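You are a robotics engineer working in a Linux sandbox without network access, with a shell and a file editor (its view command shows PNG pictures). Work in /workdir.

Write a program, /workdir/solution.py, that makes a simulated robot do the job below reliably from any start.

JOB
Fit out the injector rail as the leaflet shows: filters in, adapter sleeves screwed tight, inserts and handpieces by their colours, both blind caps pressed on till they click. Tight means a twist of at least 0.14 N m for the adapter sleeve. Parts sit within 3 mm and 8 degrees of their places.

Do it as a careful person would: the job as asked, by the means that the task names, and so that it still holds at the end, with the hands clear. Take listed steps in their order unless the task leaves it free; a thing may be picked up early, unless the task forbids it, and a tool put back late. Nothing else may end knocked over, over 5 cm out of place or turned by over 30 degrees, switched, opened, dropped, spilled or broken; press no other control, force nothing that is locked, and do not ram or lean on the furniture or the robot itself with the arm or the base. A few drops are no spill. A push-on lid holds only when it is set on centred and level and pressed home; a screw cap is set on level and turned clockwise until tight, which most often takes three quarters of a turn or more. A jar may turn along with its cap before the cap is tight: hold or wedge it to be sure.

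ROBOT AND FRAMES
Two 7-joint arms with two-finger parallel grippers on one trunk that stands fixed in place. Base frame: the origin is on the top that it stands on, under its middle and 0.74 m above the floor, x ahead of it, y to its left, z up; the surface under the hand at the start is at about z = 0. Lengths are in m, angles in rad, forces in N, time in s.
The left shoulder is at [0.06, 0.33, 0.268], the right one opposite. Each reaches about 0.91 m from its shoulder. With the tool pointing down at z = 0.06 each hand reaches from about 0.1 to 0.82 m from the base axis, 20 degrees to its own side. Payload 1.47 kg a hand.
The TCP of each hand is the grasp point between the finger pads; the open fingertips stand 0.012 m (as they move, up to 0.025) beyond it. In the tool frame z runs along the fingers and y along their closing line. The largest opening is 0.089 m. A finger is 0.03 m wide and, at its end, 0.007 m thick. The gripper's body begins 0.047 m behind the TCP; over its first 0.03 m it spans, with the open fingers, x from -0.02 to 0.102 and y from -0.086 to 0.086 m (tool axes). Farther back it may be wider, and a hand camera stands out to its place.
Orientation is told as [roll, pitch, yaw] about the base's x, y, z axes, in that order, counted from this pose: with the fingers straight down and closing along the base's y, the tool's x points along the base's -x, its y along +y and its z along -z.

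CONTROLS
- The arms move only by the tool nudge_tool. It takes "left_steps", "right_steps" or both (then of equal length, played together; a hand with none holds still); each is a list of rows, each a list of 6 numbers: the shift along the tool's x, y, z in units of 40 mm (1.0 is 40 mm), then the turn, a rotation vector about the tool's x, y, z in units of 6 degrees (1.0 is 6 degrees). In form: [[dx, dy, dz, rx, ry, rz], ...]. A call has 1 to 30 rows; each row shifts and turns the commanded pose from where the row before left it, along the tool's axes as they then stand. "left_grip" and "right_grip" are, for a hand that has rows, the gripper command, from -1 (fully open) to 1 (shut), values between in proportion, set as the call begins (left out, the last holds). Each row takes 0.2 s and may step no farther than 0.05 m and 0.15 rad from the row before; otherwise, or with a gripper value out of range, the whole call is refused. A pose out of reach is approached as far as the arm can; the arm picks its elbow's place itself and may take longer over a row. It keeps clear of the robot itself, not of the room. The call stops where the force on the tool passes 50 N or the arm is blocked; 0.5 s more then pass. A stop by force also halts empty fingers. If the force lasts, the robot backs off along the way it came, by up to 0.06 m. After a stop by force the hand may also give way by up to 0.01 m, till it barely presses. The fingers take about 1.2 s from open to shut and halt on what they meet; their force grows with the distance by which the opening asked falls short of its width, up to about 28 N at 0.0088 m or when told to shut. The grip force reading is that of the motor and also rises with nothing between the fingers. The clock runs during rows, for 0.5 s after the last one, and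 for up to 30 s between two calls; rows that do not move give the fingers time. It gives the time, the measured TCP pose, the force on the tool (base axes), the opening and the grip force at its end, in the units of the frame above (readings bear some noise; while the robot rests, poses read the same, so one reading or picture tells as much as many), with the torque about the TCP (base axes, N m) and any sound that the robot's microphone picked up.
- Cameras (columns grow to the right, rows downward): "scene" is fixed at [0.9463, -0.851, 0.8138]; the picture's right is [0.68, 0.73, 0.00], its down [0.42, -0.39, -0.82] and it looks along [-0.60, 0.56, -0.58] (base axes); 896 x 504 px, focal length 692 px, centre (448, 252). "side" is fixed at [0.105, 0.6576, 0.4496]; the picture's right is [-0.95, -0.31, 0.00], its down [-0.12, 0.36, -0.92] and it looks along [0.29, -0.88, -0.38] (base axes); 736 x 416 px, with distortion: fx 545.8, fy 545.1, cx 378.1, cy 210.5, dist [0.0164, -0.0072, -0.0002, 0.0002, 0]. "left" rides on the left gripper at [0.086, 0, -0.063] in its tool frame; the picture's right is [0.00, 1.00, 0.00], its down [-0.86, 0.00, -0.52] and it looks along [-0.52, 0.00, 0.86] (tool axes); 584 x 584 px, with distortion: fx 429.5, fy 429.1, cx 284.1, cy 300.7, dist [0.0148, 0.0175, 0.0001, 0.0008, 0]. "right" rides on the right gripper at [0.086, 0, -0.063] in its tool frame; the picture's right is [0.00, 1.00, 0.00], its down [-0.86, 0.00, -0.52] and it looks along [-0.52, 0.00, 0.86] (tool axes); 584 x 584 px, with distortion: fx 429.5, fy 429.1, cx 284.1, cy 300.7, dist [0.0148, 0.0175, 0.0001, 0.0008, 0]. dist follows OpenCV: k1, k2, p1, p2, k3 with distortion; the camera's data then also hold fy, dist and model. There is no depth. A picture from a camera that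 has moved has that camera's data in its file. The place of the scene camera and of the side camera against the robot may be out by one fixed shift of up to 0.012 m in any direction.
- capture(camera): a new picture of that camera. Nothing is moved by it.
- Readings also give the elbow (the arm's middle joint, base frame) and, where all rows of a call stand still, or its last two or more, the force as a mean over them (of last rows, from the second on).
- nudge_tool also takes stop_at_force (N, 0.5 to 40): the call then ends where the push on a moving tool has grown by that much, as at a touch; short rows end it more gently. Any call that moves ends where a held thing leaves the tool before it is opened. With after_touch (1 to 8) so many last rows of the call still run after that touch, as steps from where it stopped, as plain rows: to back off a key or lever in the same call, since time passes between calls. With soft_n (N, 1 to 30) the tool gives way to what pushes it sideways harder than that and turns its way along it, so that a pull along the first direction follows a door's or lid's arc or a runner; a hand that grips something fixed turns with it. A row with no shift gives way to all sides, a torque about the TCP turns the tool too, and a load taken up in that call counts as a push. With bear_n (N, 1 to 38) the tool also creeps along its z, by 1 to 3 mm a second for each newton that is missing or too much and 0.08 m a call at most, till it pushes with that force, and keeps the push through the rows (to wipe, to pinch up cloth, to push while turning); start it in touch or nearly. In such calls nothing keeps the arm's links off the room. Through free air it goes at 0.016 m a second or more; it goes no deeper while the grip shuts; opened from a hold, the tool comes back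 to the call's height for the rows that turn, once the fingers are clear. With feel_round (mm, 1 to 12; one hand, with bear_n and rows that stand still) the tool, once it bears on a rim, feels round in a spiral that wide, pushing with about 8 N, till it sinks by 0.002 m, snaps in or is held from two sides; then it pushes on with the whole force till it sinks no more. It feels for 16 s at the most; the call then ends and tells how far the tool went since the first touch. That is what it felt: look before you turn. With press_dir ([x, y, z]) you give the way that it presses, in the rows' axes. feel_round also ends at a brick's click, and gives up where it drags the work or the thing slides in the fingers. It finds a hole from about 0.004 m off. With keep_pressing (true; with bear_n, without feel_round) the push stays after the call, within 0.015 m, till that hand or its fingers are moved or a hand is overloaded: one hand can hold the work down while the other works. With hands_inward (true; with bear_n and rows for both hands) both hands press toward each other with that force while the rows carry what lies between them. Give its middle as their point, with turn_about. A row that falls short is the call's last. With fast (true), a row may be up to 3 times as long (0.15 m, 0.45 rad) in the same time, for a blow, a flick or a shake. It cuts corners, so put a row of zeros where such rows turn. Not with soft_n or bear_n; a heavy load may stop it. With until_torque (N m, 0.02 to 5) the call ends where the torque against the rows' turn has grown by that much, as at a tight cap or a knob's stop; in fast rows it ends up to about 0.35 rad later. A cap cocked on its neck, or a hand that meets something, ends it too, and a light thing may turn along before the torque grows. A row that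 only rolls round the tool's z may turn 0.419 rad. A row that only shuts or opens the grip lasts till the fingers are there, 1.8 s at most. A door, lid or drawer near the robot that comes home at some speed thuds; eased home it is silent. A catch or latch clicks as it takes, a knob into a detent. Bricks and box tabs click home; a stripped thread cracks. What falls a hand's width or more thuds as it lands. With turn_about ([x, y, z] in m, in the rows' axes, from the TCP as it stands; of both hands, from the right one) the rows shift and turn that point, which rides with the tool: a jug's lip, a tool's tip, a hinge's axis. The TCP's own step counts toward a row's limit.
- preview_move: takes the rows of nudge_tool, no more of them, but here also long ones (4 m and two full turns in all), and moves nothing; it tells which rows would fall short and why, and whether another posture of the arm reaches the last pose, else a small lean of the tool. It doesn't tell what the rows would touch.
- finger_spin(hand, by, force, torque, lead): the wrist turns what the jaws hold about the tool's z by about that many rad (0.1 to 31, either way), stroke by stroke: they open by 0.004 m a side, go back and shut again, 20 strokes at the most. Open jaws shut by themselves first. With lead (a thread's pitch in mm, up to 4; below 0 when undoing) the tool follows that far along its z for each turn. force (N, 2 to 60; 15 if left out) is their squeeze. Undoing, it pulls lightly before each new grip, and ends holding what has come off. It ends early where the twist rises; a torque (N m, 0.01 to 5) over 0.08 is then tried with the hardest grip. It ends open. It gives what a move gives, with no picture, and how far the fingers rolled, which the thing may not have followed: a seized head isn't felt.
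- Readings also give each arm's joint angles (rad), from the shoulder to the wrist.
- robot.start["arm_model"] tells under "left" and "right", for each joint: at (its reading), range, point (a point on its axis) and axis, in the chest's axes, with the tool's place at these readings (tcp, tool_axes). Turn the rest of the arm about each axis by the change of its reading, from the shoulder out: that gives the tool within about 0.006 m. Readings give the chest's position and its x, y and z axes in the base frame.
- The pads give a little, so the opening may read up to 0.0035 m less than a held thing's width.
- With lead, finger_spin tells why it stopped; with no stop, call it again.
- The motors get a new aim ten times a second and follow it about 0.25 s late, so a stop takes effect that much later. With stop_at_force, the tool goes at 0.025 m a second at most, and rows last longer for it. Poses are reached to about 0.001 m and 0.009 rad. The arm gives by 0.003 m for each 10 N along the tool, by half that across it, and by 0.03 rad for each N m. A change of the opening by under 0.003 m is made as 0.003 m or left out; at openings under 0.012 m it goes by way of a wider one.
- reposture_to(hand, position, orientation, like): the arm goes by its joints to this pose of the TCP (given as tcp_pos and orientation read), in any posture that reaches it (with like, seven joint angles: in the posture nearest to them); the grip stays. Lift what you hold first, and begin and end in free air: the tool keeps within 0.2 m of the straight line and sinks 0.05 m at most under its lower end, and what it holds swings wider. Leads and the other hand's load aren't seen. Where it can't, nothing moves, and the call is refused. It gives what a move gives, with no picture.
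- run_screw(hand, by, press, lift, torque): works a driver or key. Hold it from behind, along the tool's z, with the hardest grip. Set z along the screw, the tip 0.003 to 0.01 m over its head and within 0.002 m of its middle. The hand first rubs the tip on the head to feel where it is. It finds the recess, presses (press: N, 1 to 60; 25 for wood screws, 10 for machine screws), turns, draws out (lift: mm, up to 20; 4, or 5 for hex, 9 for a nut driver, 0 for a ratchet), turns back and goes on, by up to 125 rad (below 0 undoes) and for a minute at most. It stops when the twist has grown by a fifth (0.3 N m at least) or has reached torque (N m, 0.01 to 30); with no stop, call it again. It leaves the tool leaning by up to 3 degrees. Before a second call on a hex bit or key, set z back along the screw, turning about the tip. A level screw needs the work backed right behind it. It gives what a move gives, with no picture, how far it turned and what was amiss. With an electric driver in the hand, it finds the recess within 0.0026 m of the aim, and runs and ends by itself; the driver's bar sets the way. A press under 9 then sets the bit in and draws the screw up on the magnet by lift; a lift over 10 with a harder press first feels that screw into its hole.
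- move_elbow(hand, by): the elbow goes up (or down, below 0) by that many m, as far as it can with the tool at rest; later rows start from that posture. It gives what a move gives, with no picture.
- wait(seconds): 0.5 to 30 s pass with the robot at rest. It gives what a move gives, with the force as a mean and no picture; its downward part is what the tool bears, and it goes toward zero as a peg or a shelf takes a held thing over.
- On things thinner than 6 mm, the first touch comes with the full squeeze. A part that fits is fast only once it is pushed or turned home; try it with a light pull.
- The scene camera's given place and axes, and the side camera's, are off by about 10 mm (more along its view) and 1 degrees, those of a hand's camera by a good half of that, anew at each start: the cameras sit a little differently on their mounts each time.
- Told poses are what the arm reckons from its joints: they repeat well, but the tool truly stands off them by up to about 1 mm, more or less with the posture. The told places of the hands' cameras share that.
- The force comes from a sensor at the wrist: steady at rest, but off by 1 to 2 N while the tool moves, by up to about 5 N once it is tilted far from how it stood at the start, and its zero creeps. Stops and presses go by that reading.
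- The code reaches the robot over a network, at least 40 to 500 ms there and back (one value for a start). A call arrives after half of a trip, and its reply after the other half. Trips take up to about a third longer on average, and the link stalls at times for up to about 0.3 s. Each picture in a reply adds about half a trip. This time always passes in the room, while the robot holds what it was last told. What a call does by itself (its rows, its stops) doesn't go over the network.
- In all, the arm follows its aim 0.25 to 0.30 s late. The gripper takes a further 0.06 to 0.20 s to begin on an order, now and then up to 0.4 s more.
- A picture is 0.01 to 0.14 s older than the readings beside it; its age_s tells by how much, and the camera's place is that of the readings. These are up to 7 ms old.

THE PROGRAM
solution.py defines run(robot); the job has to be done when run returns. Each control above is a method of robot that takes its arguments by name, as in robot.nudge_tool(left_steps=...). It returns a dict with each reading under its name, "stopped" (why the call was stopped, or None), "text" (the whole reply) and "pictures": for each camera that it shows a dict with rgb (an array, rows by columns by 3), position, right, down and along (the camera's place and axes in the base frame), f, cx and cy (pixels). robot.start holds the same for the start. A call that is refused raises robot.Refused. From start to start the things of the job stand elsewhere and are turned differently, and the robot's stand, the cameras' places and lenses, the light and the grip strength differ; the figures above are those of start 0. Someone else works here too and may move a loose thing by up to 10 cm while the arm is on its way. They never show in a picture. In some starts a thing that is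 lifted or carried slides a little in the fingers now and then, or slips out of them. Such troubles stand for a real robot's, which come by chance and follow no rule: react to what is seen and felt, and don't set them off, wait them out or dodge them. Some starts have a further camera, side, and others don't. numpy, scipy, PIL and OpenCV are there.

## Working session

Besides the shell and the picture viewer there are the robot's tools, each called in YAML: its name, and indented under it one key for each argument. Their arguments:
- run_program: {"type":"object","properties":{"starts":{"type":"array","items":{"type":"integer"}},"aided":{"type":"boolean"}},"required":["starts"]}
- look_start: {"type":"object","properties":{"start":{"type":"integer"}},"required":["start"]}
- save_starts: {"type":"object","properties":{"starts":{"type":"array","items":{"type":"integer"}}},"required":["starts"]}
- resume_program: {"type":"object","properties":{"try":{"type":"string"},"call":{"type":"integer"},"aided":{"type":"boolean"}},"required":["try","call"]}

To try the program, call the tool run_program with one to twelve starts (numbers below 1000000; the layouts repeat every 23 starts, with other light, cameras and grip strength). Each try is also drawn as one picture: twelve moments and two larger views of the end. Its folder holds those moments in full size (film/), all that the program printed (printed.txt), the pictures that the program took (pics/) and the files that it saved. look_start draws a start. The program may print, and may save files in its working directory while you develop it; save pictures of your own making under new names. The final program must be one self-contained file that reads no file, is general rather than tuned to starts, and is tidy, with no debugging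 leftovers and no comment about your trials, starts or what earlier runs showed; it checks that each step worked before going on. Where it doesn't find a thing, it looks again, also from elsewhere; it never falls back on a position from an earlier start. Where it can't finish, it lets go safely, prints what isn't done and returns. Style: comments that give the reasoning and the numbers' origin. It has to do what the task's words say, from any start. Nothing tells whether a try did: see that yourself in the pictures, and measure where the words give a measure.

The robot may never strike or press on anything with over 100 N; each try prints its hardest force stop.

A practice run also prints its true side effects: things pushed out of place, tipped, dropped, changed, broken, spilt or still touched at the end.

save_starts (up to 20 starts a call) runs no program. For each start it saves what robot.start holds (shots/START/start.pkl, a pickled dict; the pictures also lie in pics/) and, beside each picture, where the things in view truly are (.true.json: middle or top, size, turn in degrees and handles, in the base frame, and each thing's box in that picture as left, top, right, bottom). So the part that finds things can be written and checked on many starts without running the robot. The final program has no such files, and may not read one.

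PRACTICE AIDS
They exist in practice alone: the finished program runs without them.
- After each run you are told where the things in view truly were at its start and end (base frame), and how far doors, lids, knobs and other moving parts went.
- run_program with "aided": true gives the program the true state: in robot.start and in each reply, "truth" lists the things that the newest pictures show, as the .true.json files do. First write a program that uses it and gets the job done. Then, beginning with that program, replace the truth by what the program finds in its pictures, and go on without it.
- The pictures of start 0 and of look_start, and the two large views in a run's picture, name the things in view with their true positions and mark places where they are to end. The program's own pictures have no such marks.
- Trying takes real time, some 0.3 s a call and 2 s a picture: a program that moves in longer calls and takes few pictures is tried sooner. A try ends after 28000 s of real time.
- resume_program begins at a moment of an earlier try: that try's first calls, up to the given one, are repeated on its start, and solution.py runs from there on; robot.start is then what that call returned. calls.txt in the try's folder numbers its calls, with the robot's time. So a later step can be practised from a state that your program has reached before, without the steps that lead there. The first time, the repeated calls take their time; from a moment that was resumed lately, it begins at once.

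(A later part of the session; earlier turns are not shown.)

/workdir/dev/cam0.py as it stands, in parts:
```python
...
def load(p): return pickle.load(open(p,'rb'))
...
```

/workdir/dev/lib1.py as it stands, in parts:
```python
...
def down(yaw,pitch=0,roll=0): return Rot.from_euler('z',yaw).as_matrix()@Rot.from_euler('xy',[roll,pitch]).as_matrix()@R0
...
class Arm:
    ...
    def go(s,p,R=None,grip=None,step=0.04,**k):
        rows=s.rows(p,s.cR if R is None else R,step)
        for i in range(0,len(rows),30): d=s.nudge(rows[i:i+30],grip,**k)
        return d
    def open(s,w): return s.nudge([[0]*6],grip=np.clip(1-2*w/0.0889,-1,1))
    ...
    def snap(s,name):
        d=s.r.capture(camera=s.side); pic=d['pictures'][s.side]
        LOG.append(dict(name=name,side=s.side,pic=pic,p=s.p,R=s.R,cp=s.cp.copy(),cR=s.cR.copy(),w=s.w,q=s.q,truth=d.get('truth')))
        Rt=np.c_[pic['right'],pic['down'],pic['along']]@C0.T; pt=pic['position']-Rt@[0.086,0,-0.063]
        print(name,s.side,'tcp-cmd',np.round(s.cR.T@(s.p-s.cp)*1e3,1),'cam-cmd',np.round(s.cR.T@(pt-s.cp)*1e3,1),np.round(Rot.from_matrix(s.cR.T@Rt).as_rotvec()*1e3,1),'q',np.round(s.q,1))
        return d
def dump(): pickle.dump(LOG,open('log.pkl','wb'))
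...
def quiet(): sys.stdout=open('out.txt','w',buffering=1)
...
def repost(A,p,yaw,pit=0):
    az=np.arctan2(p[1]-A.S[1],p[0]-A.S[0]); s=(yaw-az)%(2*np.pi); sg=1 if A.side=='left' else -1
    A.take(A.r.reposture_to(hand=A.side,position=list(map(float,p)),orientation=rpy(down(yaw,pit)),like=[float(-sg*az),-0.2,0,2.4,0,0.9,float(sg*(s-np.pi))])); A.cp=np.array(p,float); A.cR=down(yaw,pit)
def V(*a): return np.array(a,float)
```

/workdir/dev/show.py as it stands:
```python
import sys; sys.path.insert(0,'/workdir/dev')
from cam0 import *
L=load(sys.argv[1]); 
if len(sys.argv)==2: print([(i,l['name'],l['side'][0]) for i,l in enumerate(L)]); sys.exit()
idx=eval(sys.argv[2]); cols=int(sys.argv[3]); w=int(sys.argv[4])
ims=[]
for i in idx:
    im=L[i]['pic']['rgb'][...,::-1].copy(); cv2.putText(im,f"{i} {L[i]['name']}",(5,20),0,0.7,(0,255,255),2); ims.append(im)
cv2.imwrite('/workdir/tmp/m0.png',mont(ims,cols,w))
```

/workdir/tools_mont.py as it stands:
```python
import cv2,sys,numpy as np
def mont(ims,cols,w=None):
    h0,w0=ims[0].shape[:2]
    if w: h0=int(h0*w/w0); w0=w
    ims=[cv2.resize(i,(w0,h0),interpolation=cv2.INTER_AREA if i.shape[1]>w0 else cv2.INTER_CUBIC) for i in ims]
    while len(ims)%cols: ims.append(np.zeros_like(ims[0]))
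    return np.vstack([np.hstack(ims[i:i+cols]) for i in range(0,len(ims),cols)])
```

View /workdir/tmp/m0.png

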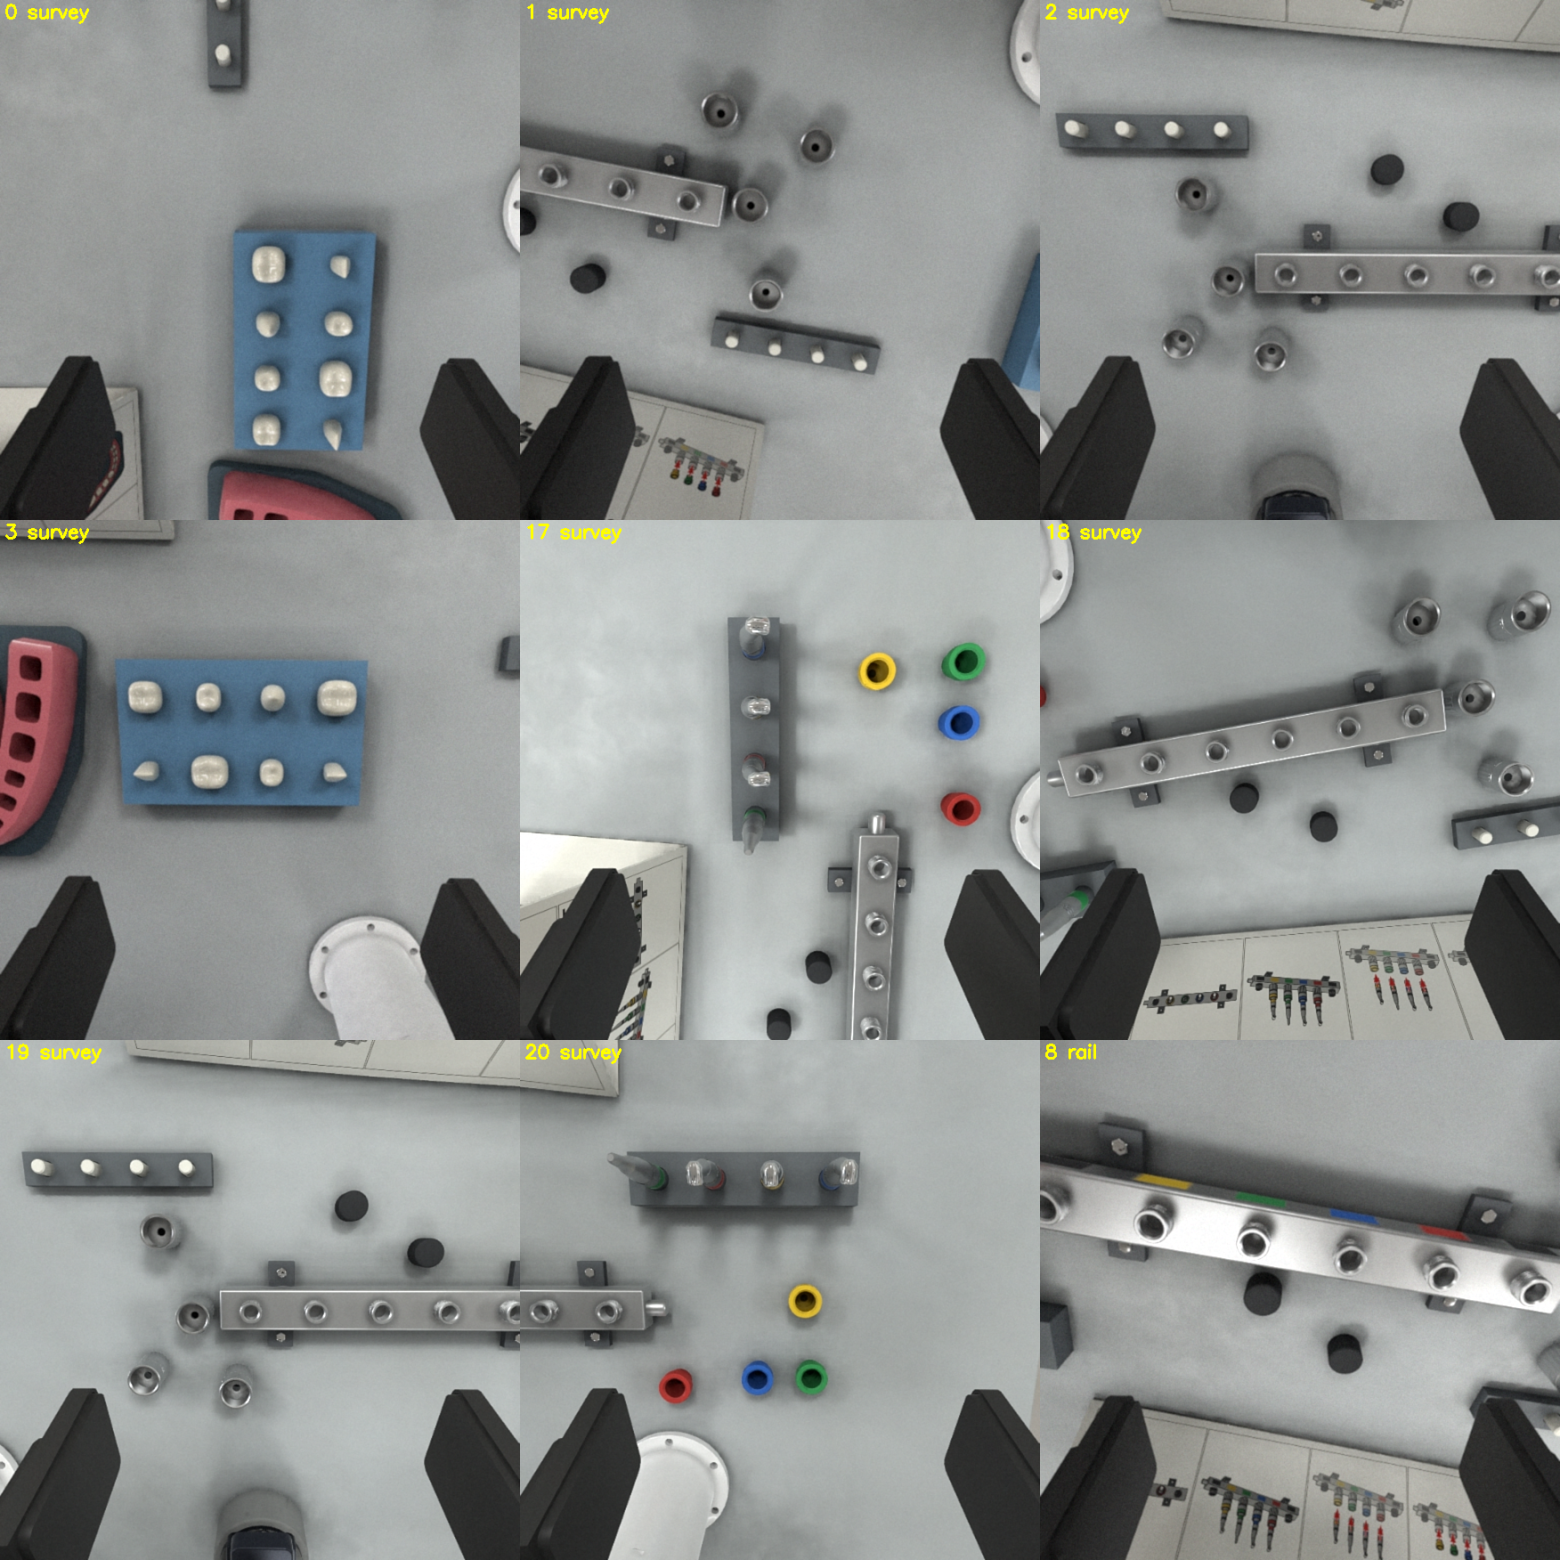

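```bash
cd /workdir && python3 dev/show.py runs/008_start0/log.pkl "[0,1,2,3,8,9,10,12,18,19,20,22,38,40,41,62]" 4 420
```

```text
(no output)
```

View /workdir/tmp/m0.png

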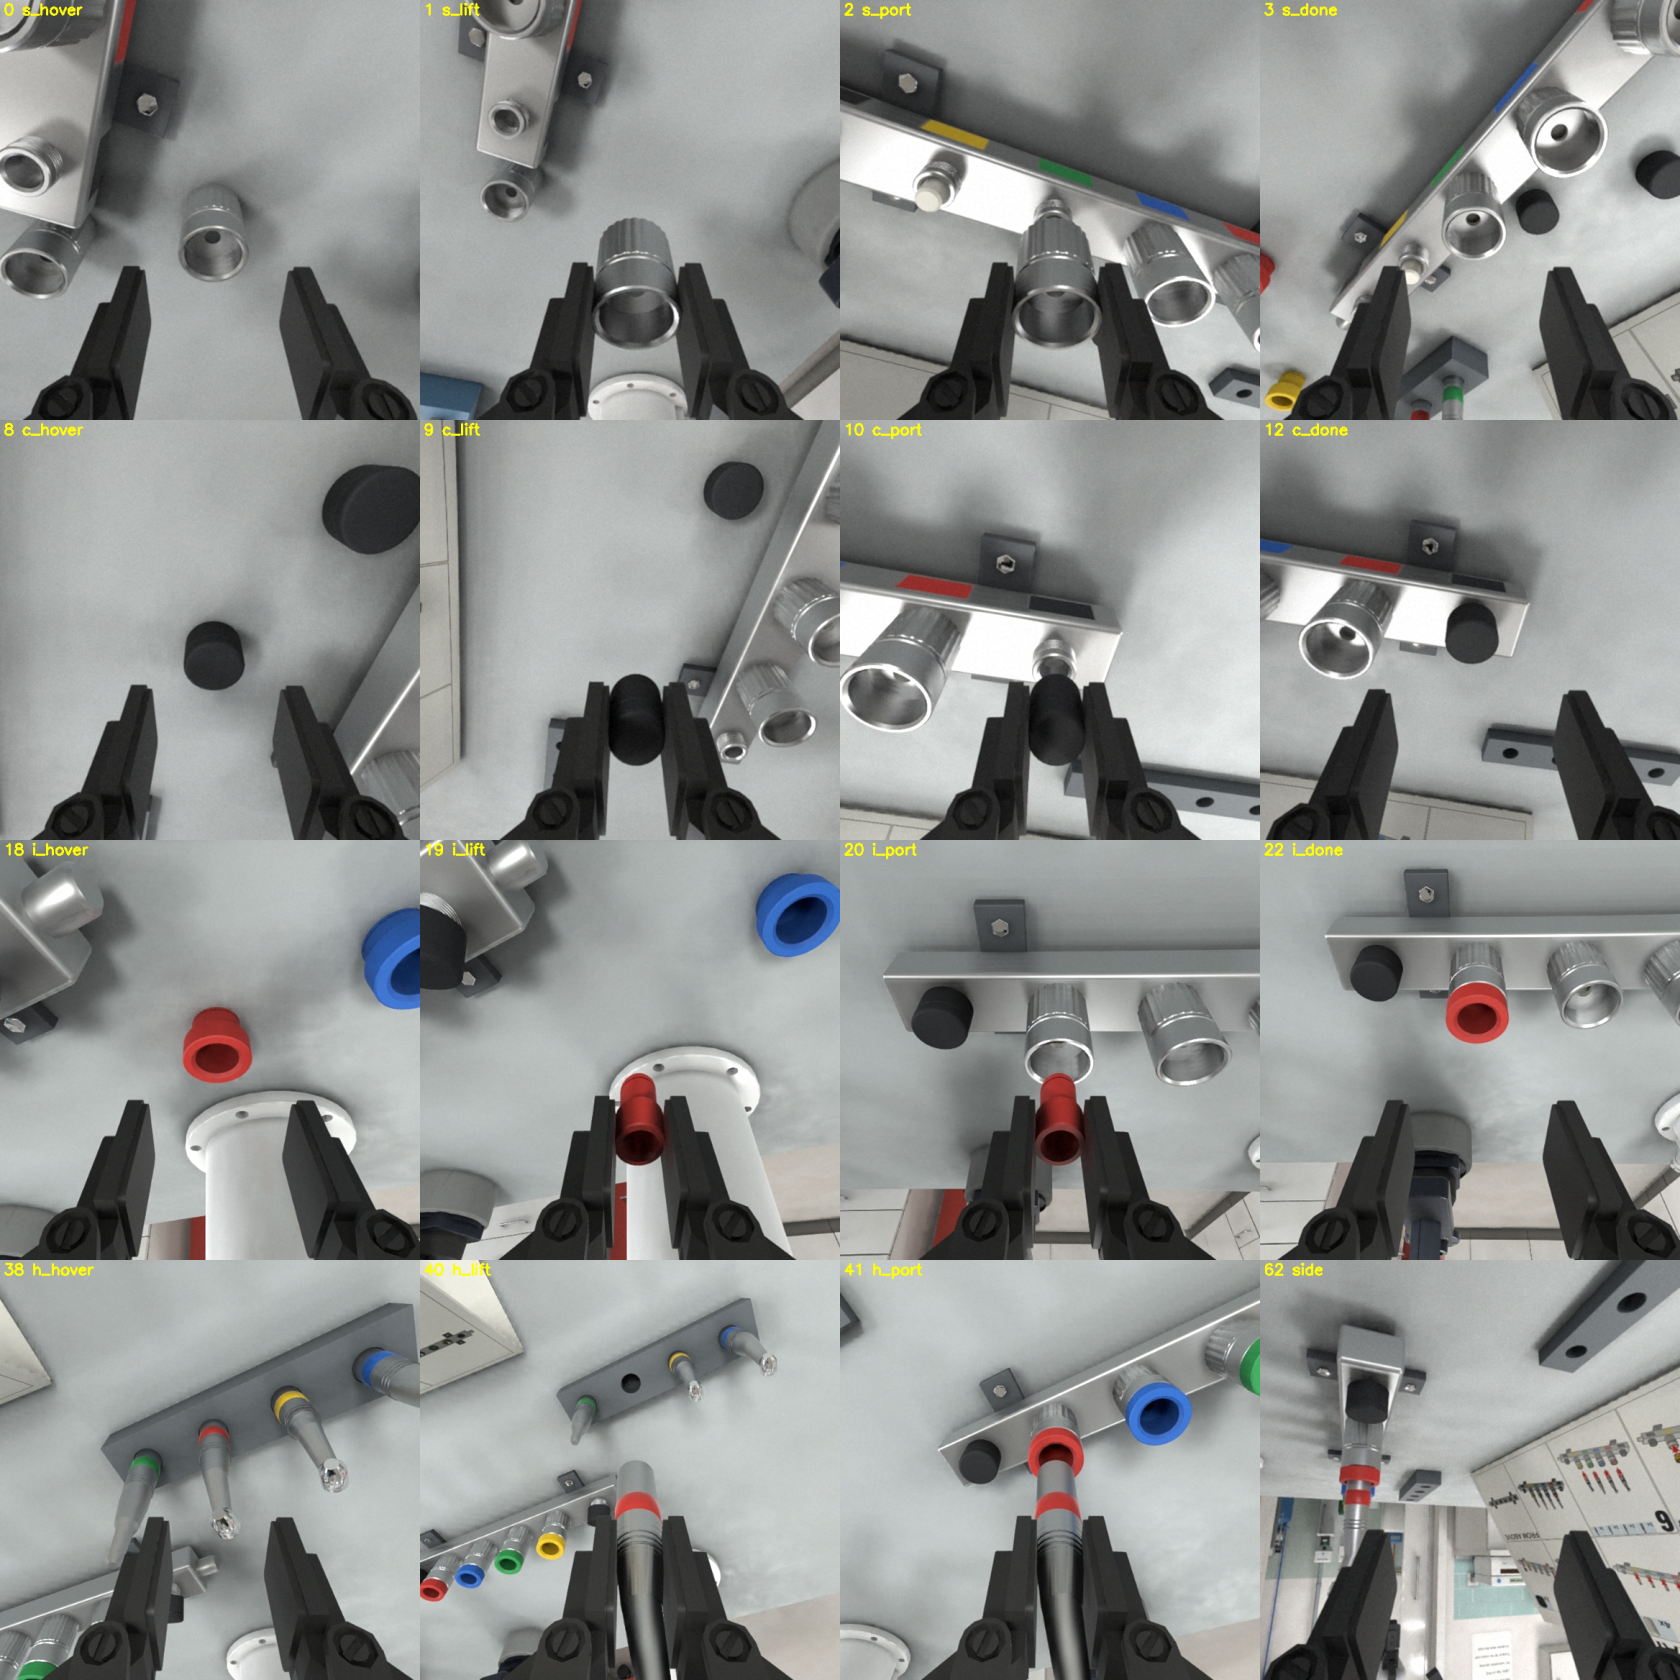

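```bash
cd /workdir && python3 - <<'E'
import sys; sys.path.insert(0,'dev')
from cam0 import *
ims=[]
for s in (22,):
    d=load(f'shots/{s}/start.pkl'); print({k:v for k,v in d.items() if k not in('pictures','text','arm_model','truth')}); print(d['arm_model']['left'])
    for k,p in d['pictures'].items():
        im=p['rgb'][...,::-1]; c=np.zeros((584,896,3),np.uint8); c[:im.shape[0],:im.shape[1]]=im; ims.append(c)
cv2.imwrite('tmp/m0.png',mont(ims,2,850))
for s in range(23):
    d=load(f'shots/{s}/start.pkl'); print(s,d['left_tcp_pos'],d['left_orientation'],d['right_tcp_pos'],d['right_orientation'],d['left_width'])
E
```

```text
{'stopped': None, 'clock': 0.0, 'left_tcp_pos': [0.3757, 0.519, 0.3547], 'left_orientation': [0.0, 0.0, -0.002], 'left_contact_force': [0.0, 0.0, 0.0], 'left_wrist_torque': [0.0, 0.0, 0.0], 'left_width': 0.0887, 'left_grip_force': 0.0, 'left_joint angles': [-0.775, -0.379, 0.187, 2.044, 0.068, 1.468, 2.532], 'left_elbow': [0.0239, 0.2811, 0.5589], 'right_tcp_pos': [0.4628, 0.0031, 0.3407], 'right_orientation': [0.0, 0.0, 0.0], 'right_contact_force': [0.0, 0.0, 0.0], 'right_wrist_torque': [0.0, 0.0, 0.0], 'right_width': 0.0887, 'right_grip_force': 0.1, 'right_joint angles': [0.506, 0.161, 0.206, 1.525, -0.033, 1.459, -2.428], 'right_elbow': [0.1401, -0.273, 0.549], 'chest position': [0.0, -0.0001, 0.2681], 'chest axes': [[1.0, -0.0002, 0.0], [0.0002, 1.0, 0.0], [0.0, 0.0, 1.0]]}
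{'at': [-0.77423, -0.37786, 0.1864, 2.04465, 0.06894, 1.46869, 2.53282], 'range': [[-3.05433, 3.05433], [-2.02458, 2.05949], [-3.05433, 3.05433], [-0.05236, 3.15905], [-3.05433, 3.05433], [-1.65806, 3.10669], [-3.05433, 3.05433]], 'point': [[0.06, 0.33, 0.0], [0.06, 0.33, 0.0], [-0.0173, 0.2544, 0.2724], [0.0238, 0.281, 0.2914], [0.313, 0.4757, 0.3336], [0.313, 0.4757, 0.3336], [0.3754, 0.5191, 0.2366]], 'axis': [[0.0, 0.0, -1.0], [-0.6992, 0.7149, 0.0], [0.2638, 0.258, -0.9294], [-0.564, 0.823, 0.0684], [-0.8167, -0.5681, 0.1015], [-0.5711, 0.8209, -0.0001], [-0.0005, -0.0002, 1.0]], 'slides': [False, False, False, False, False, False, False], 'tcp': [0.3755, 0.5191, 0.0868], 'tool_axes': [[-1.0, 0.0011, -0.0005], [0.0011, 1.0, 0.0002], [0.0005, 0.0002, -1.0]]}
0 [0.4625, 0.0044, 0.3518] [0.001, 0.0, 0.0] [0.3707, -0.3733, 0.3147] [0.002, 0.002, 0.002] 0.0889
1 [0.4585, 0.0597, 0.3591] [0.002, -0.002, -0.004] [0.2497, -0.6826, 0.3377] [0.0, 0.0, 0.0] 0.0887
2 [0.5213, 0.013, 0.2815] [0.0, 0.0, 0.0] [0.3542, -0.2978, 0.3328] [0.009, 0.0, -0.002] 0.0889
3 [0.4626, -0.0044, 0.2842] [0.0, 0.0, 0.0] [0.3978, -0.443, 0.3407] [0.0, -0.002, 0.0] 0.0887
4 [0.5383, 0.0227, 0.2899] [0.0, 0.0, 0.0] [0.3855, -0.3964, 0.3322] [0.0, 0.0, 0.001] 0.0888
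5 [0.3872, 0.0605, 0.3282] [0.0, 0.0, 0.0] [0.4836, -0.4139, 0.2921] [0.0, -0.001, 0.002] 0.0889
6 [0.4625, -0.0171, 0.3102] [0.0, 0.0, 0.0] [0.393, -0.4595, 0.3409] [0.0, 0.0, 0.0] 0.0888
7 [0.4624, -0.0266, 0.3097] [-0.002, 0.0, 0.0] [0.389, -0.3891, 0.2926] [0.001, 0.002, 0.0] 0.0887
8 [0.4623, 0.0247, 0.3313] [0.0, 0.0, 0.0] [0.3638, -0.391, 0.3257] [-0.001, 0.0, 0.0] 0.0887
9 [0.4624, -0.0105, 0.3119] [0.0, 0.002, -0.002] [0.4215, -0.4242, 0.3333] [-0.002, 0.0, 0.002] 0.0887
10 [0.3885, 0.0486, 0.2861] [0.002, 0.002, 0.0] [0.4312, -0.399, 0.3215] [0.0, 0.0, 0.0] 0.089
11 [0.4625, 0.0133, 0.3471] [0.001, 0.0, 0.0] [0.3498, -0.3037, 0.3514] [0.0, -0.002, 0.001] 0.0888
12 [0.4593, 0.0583, 0.2693] [0.002, 0.002, 0.0] [0.4223, -0.4818, 0.2678] [0.0, 0.0, 0.0] 0.089
13 [0.4627, 0.014, 0.3226] [0.0, 0.0, 0.0] [0.2523, -0.6816, 0.3329] [0.0, 0.0, -0.002] 0.0887
14 [0.3899, 0.0309, 0.3277] [0.002, 0.0, -0.004] [0.3928, -0.4666, 0.3614] [0.002, 0.0, -0.002] 0.0887
15 [0.4623, 0.0168, 0.2655] [0.0, 0.0, -0.001] [0.2282, -0.6937, 0.2623] [0.002, 0.0, 0.002] 0.0887
16 [0.3892, -0.0403, 0.3341] [0.0, 0.0, 0.0] [0.405, -0.4128, 0.291] [0.0, -0.002, 0.0] 0.0888
17 [0.4625, -0.0267, 0.3064] [0.0, 0.0, 0.0] [0.2268, -0.6943, 0.2716] [-0.002, 0.0, 0.004] 0.0888
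18 [0.4622, -0.0185, 0.359] [0.0, 0.0, 0.0] [0.3592, -0.2909, 0.3419] [0.0, 0.0, 0.002] 0.0888
19 [0.5144, 0.0631, 0.3586] [0.0, 0.0, 0.002] [0.3397, -0.3137, 0.3594] [0.0, 0.002, 0.0] 0.0888
20 [0.5464, 0.0646, 0.2633] [0.0, 0.0, 0.002] [0.3361, -0.3181, 0.3512] [0.0, 0.0, 0.0] 0.0888
21 [0.4622, 0.027, 0.3423] [0.0, -0.001, 0.002] [0.3814, -0.374, 0.3029] [0.0, 0.0, 0.002] 0.0888
22 [0.3757, 0.519, 0.3547] [0.0, 0.0, -0.002] [0.4628, 0.0031, 0.3407] [0.0, 0.0, 0.0] 0.0887
```

View /workdir/tmp/m0.png

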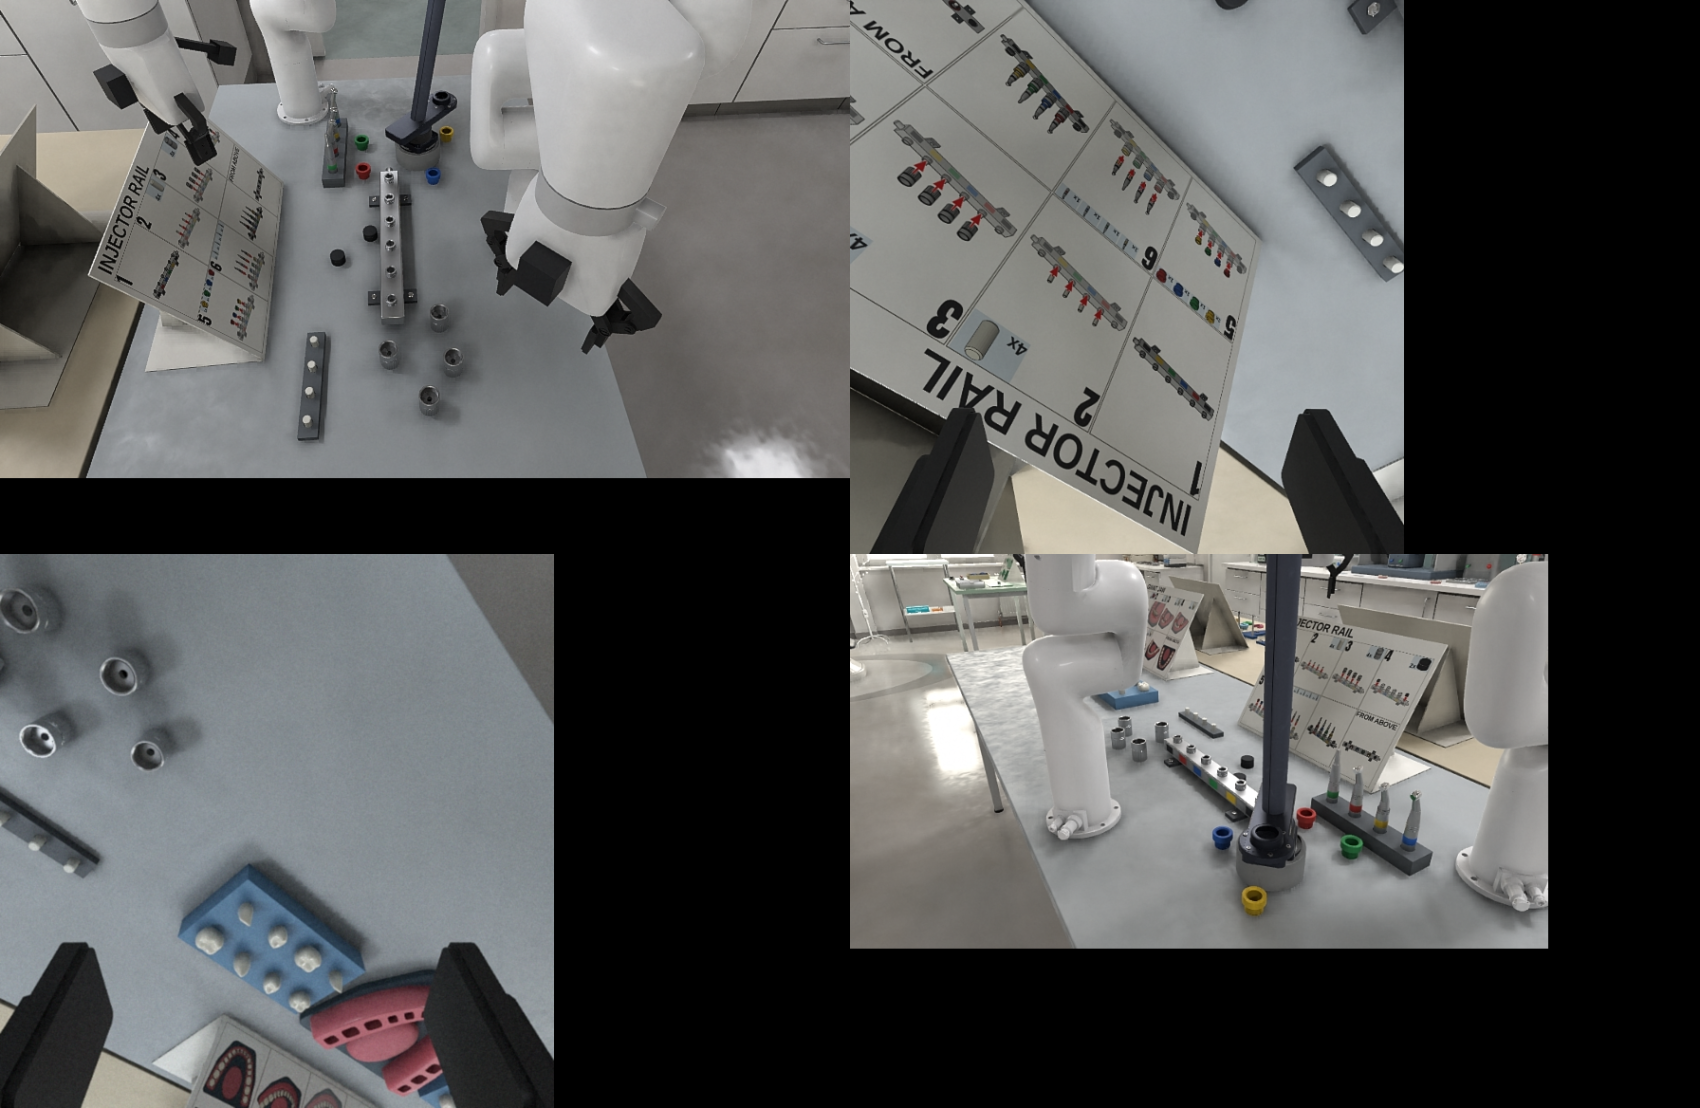

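```bash
cd /workdir && grep -E "tcp-cmd" runs/008_start0/out.txt | cut -c1-150 | head -64; ls runs/008_start0; tail -5 runs/008_start0/calls.txt | cut -c1-200; cat runs/008_start0/printed.txt | head -20
```

```text
s_hover left tcp-cmd [ 0.9  0.  -0.1] cam-cmd [ 1.1 -0.5 -0.1] [-2.2 -1.5  3.1] q [ 0.6 -0.3  0.6  2.7  0.2  0.7 -0.2]
s_lift left tcp-cmd [-0.3  0.1 -0.5] cam-cmd [ 0.1 -0.7 -0. ] [-2.  -1.3  3.2] q [ 0.7 -0.4  0.5  2.6  0.3  0.9 -0.3]
s_port left tcp-cmd [ 0.2 -0.2 -0.3] cam-cmd [ 0.3 -0.9 -0. ] [-2.8 -2.5  0.2] q [ 1.1  0.4  0.1  1.9 -0.   0.9 -1.6]
s_done left tcp-cmd [-0.3 -0.5 -0.4] cam-cmd [-0.6 -1.1  0. ] [-0.9 -1.   1.3] q [ 0.4  0.5  0.9  1.9 -0.5  1.  -2.5]
s_hover left tcp-cmd [ 0.4 -0.1  0.9] cam-cmd [ 0.2 -1.2  0.6] [4.6 3.1 0.4] q [ 0.1 -0.3  0.9  2.7  0.4  0.7 -2.5]
s_lift left tcp-cmd [-1.2  0.4  0.1] cam-cmd [-1.  -0.7  0.4] [-0.5 14.4 -0.9] q [ 0.2 -0.5  0.7  2.6  0.4  1.  -2.5]
s_port left tcp-cmd [ 0.4  0.1 -0.7] cam-cmd [ 0.5 -0.3  0.4] [-0.4  1.9  4.9] q [ 1.2  0.5  0.1  1.6 -0.   1.  -1.6]
s_done left tcp-cmd [0.8 0.4 0.9] cam-cmd [ 0.5 -0.5  0.3] [ 0.3 -0.5  1.6] q [ 0.6  0.7  0.9  1.6 -0.6  1.1 -2.8]
c_hover left tcp-cmd [-0.4  0.1 -0.3] cam-cmd [-0.7 -0.6  0.3] [-3.5  0.2  2.6] q [ 0.9  0.4  0.   2.1 -0.   0.7 -0.4]
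c_lift left tcp-cmd [ 0.1  0.1 -0.2] cam-cmd [-0.2 -0.7  0.2] [-3.4  0.1  2.5] q [ 0.9  0.2  0.1  2.  -0.   0.9 -0.4]
c_port left tcp-cmd [ 0.1 -0.2 -0.2] cam-cmd [ 0.4 -0.4 -0.1] [ 2.9 -0.6  0.3] q [ 1.  -0.1  0.   2.6  0.   0.7 -2. ]
c_on left tcp-cmd [0. 0. 0.] cam-cmd [-0.4 -0.9  0. ] [-1.8 -1.  -1.6] q [ 1.   0.   0.   2.6 -0.   0.5 -2. ]
c_done left tcp-cmd [-0.1  0.5 14.2] cam-cmd [-0.2 -0.3 14.1] [-1.  -1.3  1.5] q [ 1.  -0.1  0.   2.5  0.   0.8 -2. ]
c_hover left tcp-cmd [ 0.1  0.2 -0.1] cam-cmd [ 0.1 -0.7  0.4] [1.3 1.  1.8] q [ 1.2  0.5 -0.1  1.9  0.1  0.8  1. ]
c_lift left tcp-cmd [-0.2 -0.6 -0.2] cam-cmd [ 0.5 -1.2  0.1] [1.2 1.3 1.7] q [ 1.2  0.4 -0.1  1.8  0.   1.   1.1]
c_port left tcp-cmd [-0.6 -0.3 -0.5] cam-cmd [-0.6 -1.2 -0.6] [-1.6 -4.6 -3.4] q [ 1.2  0.8  0.1  1.3 -0.1  1.1 -1.7]
c_on left tcp-cmd [0. 0. 0.] cam-cmd [ 0.1 -1.   0.1] [-1.7 -1.6 -2.4] q [ 1.2  0.8  0.1  1.3 -0.1  1.  -1.7]
c_done left tcp-cmd [ 1.3  0.8 16.9] cam-cmd [ 1.3  0.1 17.1] [-1.5 -2.2 -2.7] q [ 1.2  0.7  0.1  1.3 -0.1  1.1 -1.7]
i_hover right tcp-cmd [-0.3 -0.2  0. ] cam-cmd [0.  0.6 0.6] [ 2.6  2.1 -0.2] q [-0.2 -0.9 -0.   3.1  0.1  1.2  0.2]
i_lift right tcp-cmd [-0.6 -0.3  0.1] cam-cmd [0.1 0.  0.1] [ 1.   2.3 -0.6] q [ 0.4 -1.2 -0.7  3.  -0.5  1.5  0.8]
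i_port right tcp-cmd [ 0.3  0.4 -0.1] cam-cmd [ 0.6  0.4 -0.1] [3.1 0.6 4.5] q [ 1.1 -0.1 -0.2  2.5  0.2  1.   0.7]
side left tcp-cmd [-0.1 -0.1 -0.8] cam-cmd [-0.6 -0.6 -0.4] [-1.3 -1.9  3.3] q [ 0.4 -0.8  0.2  3.1  1.4  0.6  1.4]
i_done right tcp-cmd [-0.9  0.2 11.2] cam-cmd [-0.8  0.2 11. ] [ 1.6 -0.1  3.8] q [ 1.  -0.2 -0.2  2.4  0.2  1.1  0.7]
i_hover right tcp-cmd [-0.8  0.1  0.4] cam-cmd [-0.3  0.5  0.1] [ 0.1  1.5 -1.7] q [-0.6 -0.9 -0.1  3.1 -0.1  1.   0.1]
i_lift right tcp-cmd [-0.  -0.2  0.5] cam-cmd [ 0.  -0.1 -0.4] [-0.4  1.5 -1.7] q [-0.3 -1.  -0.4  3.  -0.3  1.3  0.3]
i_port right tcp-cmd [-0.1  0.4 -0.1] cam-cmd [-0.   1.2 -0. ] [ 3.9  2.  -0.1] q [ 0.8 -0.4 -0.1  2.7  0.1  0.9  0.7]
side left tcp-cmd [-0.1 -0.1 -0.8] cam-cmd [-0.5 -0.6 -0.4] [-1.3 -1.9  3.3] q [ 0.4 -0.8  0.2  3.1  1.4  0.6  1.4]
i_done right tcp-cmd [-0.8 -0.3  8.7] cam-cmd [-0.3  0.1  9. ] [-4.7  3.7  1.5] q [ 0.8 -0.4 -0.   2.6  0.1  1.1  0.7]
i_hover right tcp-cmd [-0.7 -0.5 -0.2] cam-cmd [-0.4 -0.2 -0.1] [ 0.1  1.1 -1.2] q [-0.8 -0.8 -0.1  3.1 -0.1  0.8  0.1]
i_lift right tcp-cmd [-0.3 -0.1  0.5] cam-cmd [ 0.2 -0.1  0.3] [-0.9  0.6 -0.6] q [-0.5 -1.  -0.4  3.  -0.4  1.1  0.3]
i_port right tcp-cmd [-0.1 -0.2  0.4] cam-cmd [0.  0.  0.5] [-3.2  2.   1. ] q [ 0.6 -0.6  0.   2.9  0.   0.9  0.6]
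side left tcp-cmd [-0.1 -0.1 -0.8] cam-cmd [-0.6 -0.6 -0.4] [-1.3 -1.9  3.3] q [ 0.4 -0.8  0.2  3.1  1.4  0.6  1.4]
i_done right tcp-cmd [-1.2 -0.2  9.2] cam-cmd [-0.9  0.5  8.9] [4.4 2.4 1.8] q [ 0.6 -0.7  0.   2.8  0.   1.   0.6]
i_hover right tcp-cmd [-0.3  0.3 -0. ] cam-cmd [ 0.3  0.3 -0.4] [ 0.3  1.5 -2.9] q [-0.5 -0.5 -0.1  3.  -0.1  0.7  0. ]
i_lift right tcp-cmd [-0.7  0.4  0.3] cam-cmd [0.2 0.7 0. ] [ 0.3  0.6 -3. ] q [-0.5 -0.6 -0.1  2.9 -0.1  0.9  0. ]
i_port right tcp-cmd [-0.4  0.1  0. ] cam-cmd [-0.3  0.5 -0.2] [-2.   0.5  2. ] q [ 0.4 -0.8  0.   3.   0.   1.   0.4]
side left tcp-cmd [-0.1 -0.1 -0.8] cam-cmd [-0.4 -0.6 -0.4] [-1.3 -2.   3.3] q [ 0.4 -0.8  0.2  3.1  1.4  0.6  1.4]
i_done right tcp-cmd [-0.8  0.3  9.8] cam-cmd [-0.3  0.6  9.4] [-0.7  5.8  2.6] q [ 0.4 -0.9  0.   2.9  0.   1.1  0.4]
h_hover right tcp-cmd [0.1 0.2 0.2] cam-cmd [ 0.4  0.3 -0.6] [0.6 3.6 1.1] q [-0.2 -0.4 -0.   2.6 -0.   0.9  0.3]
h_grip right tcp-cmd [-0.4  0.3  0.1] cam-cmd [ 0.2  0.6 -0.2] [0.9 3.2 1.3] q [-0.2 -0.2 -0.   2.7 -0.   0.6  0.3]
h_lift right tcp-cmd [-0.2  0.1  0.3] cam-cmd [ 0.1  0.5 -0.2] [0.4 3.3 1. ] q [-0.2 -0.5 -0.   2.3 -0.   1.3  0.3]
h_port right tcp-cmd [-0.1  0.  -0.6] cam-cmd [ 0.2  0.3 -0.7] [1.  0.8 0.7] q [ 0.1 -0.5  0.8  2.5  0.4  1.   1. ]
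side left tcp-cmd [-0.1 -0.1 -0.8] cam-cmd [-0.5 -0.6 -0.4] [-1.3 -1.9  3.3] q [ 0.4 -0.8  0.2  3.1  1.4  0.6  1.4]
h_done right tcp-cmd [0.1 2.4 6.4] cam-cmd [0.4 2.3 6.3] [-0.7 -0.1  0.7] q [ 0.1 -0.6  0.7  2.3  0.4  1.3  1. ]
h_hover right tcp-cmd [-0.2 -0.  -0.5] cam-cmd [ 0.4 -0.  -0.3] [ 0.7 -1.   0.9] q [-0.5 -0.3 -0.   2.5 -0.   0.9 -0. ]
h_grip right tcp-cmd [0.4 0.  0.2] cam-cmd [ 0.6  0.2 -0.2] [ 1.2 -0.9  1.1] q [-0.5 -0.1 -0.   2.6  0.   0.6 -0. ]
h_lift right tcp-cmd [-0.4  0.3 -0.1] cam-cmd [ 0.1  1.  -0.6] [ 0.6 -0.6  1.3] q [-0.4 -0.4 -0.   2.2 -0.   1.3 -0. ]
h_port right tcp-cmd [-0.1  0.5 -0.2] cam-cmd [ 0.5  1.1 -0.2] [ 4.7 -0.2 -2.7] q [-0.1 -0.8  0.8  2.6  0.6  1.2  0.7]
side left tcp-cmd [-0.1 -0.1 -0.8] cam-cmd [-0.5 -0.6 -0.3] [-1.3 -1.8  3.2] q [ 0.4 -0.8  0.2  3.1  1.4  0.6  1.4]
h_done right tcp-cmd [-1.2  1.7  5.5] cam-cmd [-0.6  1.6  5.5] [-0.1  5.3  0.1] q [-0.1 -0.8  0.7  2.4  0.5  1.4  0.8]
h_hover right tcp-cmd [ 0.2  0.2 -0.3] cam-cmd [ 0.5  0.4 -0.4] [3.6 3.4 2.3] q [-0.  -0.4  0.   2.6  0.   0.9  0.4]
h_grip right tcp-cmd [-0.4  0.3 -0.1] cam-cmd [ 0.1  0.6 -0.2] [3.9 3.5 2.6] q [-0.  -0.2  0.   2.7  0.   0.6  0.4]
h_lift right tcp-cmd [-0.1  0.3  0.1] cam-cmd [ 0.5 -0.  -0.5] [0.7 0.1 2.5] q [-0.  -0.5  0.   2.3  0.   1.3  0.4]
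h_port right tcp-cmd [-0.1  0.7 -0.7] cam-cmd [ 0.4  0.6 -0.3] [-0.9  2.4 -0.4] q [ 0.2 -0.8  0.4  2.8  0.3  1.1  0.8]
side left tcp-cmd [-0.1 -0.1 -0.8] cam-cmd [-0.5 -0.6 -0.3] [-1.3 -1.9  3.3] q [ 0.4 -0.8  0.2  3.1  1.4  0.6  1.4]
h_done right tcp-cmd [-0.1  1.5  6.1] cam-cmd [0.2 1.7 6.2] [0.2 3.5 0.5] q [ 0.2 -0.8  0.4  2.5  0.3  1.4  0.8]
h_hover right tcp-cmd [-0.6 -0.1  0.4] cam-cmd [-0.2  0.2 -0.2] [ 0.8 -1.   4. ] q [-0.3 -0.3 -0.   2.6 -0.   0.9  0.1]
h_grip right tcp-cmd [-0.1 -0.3 -0.4] cam-cmd [ 0.3  0.1 -0.5] [ 1.4 -0.3  4.4] q [-0.3 -0.2 -0.   2.7 -0.   0.6  0.1]
h_lift right tcp-cmd [-0.9 -0.2 -0.5] cam-cmd [-0.4  0.  -0.6] [0.3 0.1 4.5] q [-0.3 -0.5 -0.   2.3 -0.   1.3  0.1]
h_port right tcp-cmd [-0.   0.4  0.1] cam-cmd [ 0.2  1.  -0.2] [0.2 2.2 1. ] q [-0.  -1.   0.4  2.9  0.4  1.2  0.5]
side left tcp-cmd [-0.1 -0.1 -0.8] cam-cmd [-0.4 -0.6 -0.4] [-1.3 -1.9  3.2] q [ 0.4 -0.8  0.2  3.1  1.4  0.6  1.4]
h_done right tcp-cmd [-1.3  1.3  7.1] cam-cmd [-0.8  1.2  6.6] [ 1.  -1.3 -0.6] q [-0.1 -1.   0.3  2.6  0.3  1.5  0.6]
side left tcp-cmd [-0.1 -0.1 -0.8] cam-cmd [-0.5 -0.6 -0.3] [-1.1 -1.8  3.2] q [ 0.4 -0.8  0.2  3.1  1.4  0.6  1.4]
calls.txt
film
film.png
log.pkl
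out.txt
pics
printed.txt
solution.py
369 803.3 s nudge_tool
370 804.9 s nudge_tool
371 805.1 s capture
372 807.3 s reposture_to
373 807.5 s capture
```

```bash
mkdir -p /workdir/src && cd /workdir && cat > dev/e7.py <<'E'
def campose(xy,z,yaw,pit):
    R=down(yaw,pit); return V(*xy,z)-R@V(0.086,0,-0.063)
def run(robot):
    quiet()
    L=Arm(robot,'left'); R=Arm(robot,'right'); D=np.radians
    odd=L.p[1]>0.4
    for A,sg in ((R,-1),(L,1)):
        A.go([*A.cp[:2],0.36]); repost(A,V(0.30,sg*0.50,0.36),D(180))
    for A,sg in ((L,1),(R,-1)):
        st=[((0.30,0.20),90),((0.30,0.12),90),((0.26,-0.08),60),((0.26,-0.16),60)] if sg>0 else [((0.28,-0.46),90),((0.28,-0.38),90),((0.26,-0.20),-60),((0.26,-0.12),-60)]
        if odd: st+=[((0.45,sg*0.25),90*sg),((0.14,sg*0.08),180),((0.14,sg*0.10),sg*90),((-0.12,sg*0.12),sg*20),((-0.1,sg*0.14),-sg*30)]
        for xy,yaw in st:
            try: repost(A,campose(xy,0.42,D(yaw),D(20)),D(yaw),D(20)); A.snap('survey')
            except robot.Refused as e: print(xy,yaw,e)
        c=(0.26,-0.14) if not odd else (0.21,0.13)
        az=np.arctan2(c[1]-A.S[1],c[0]-A.S[0])
        repost(A,V(*c,0.33),az+D(45))
        for s,w in ((45,0.0889),(135,0.065),(225,0.045),(315,0.03)):
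            A.open(w); repost(A,V(*c,0.19),az+D(s)); A.snap('calib')
        A.open(0.0889); A.go([*c,0.33]); repost(A,V(0.30,sg*0.50,0.36),D(180))
    dump()
E
cat dev/lib1.py dev/e7.py > solution.py
```

```text
(no output)
```

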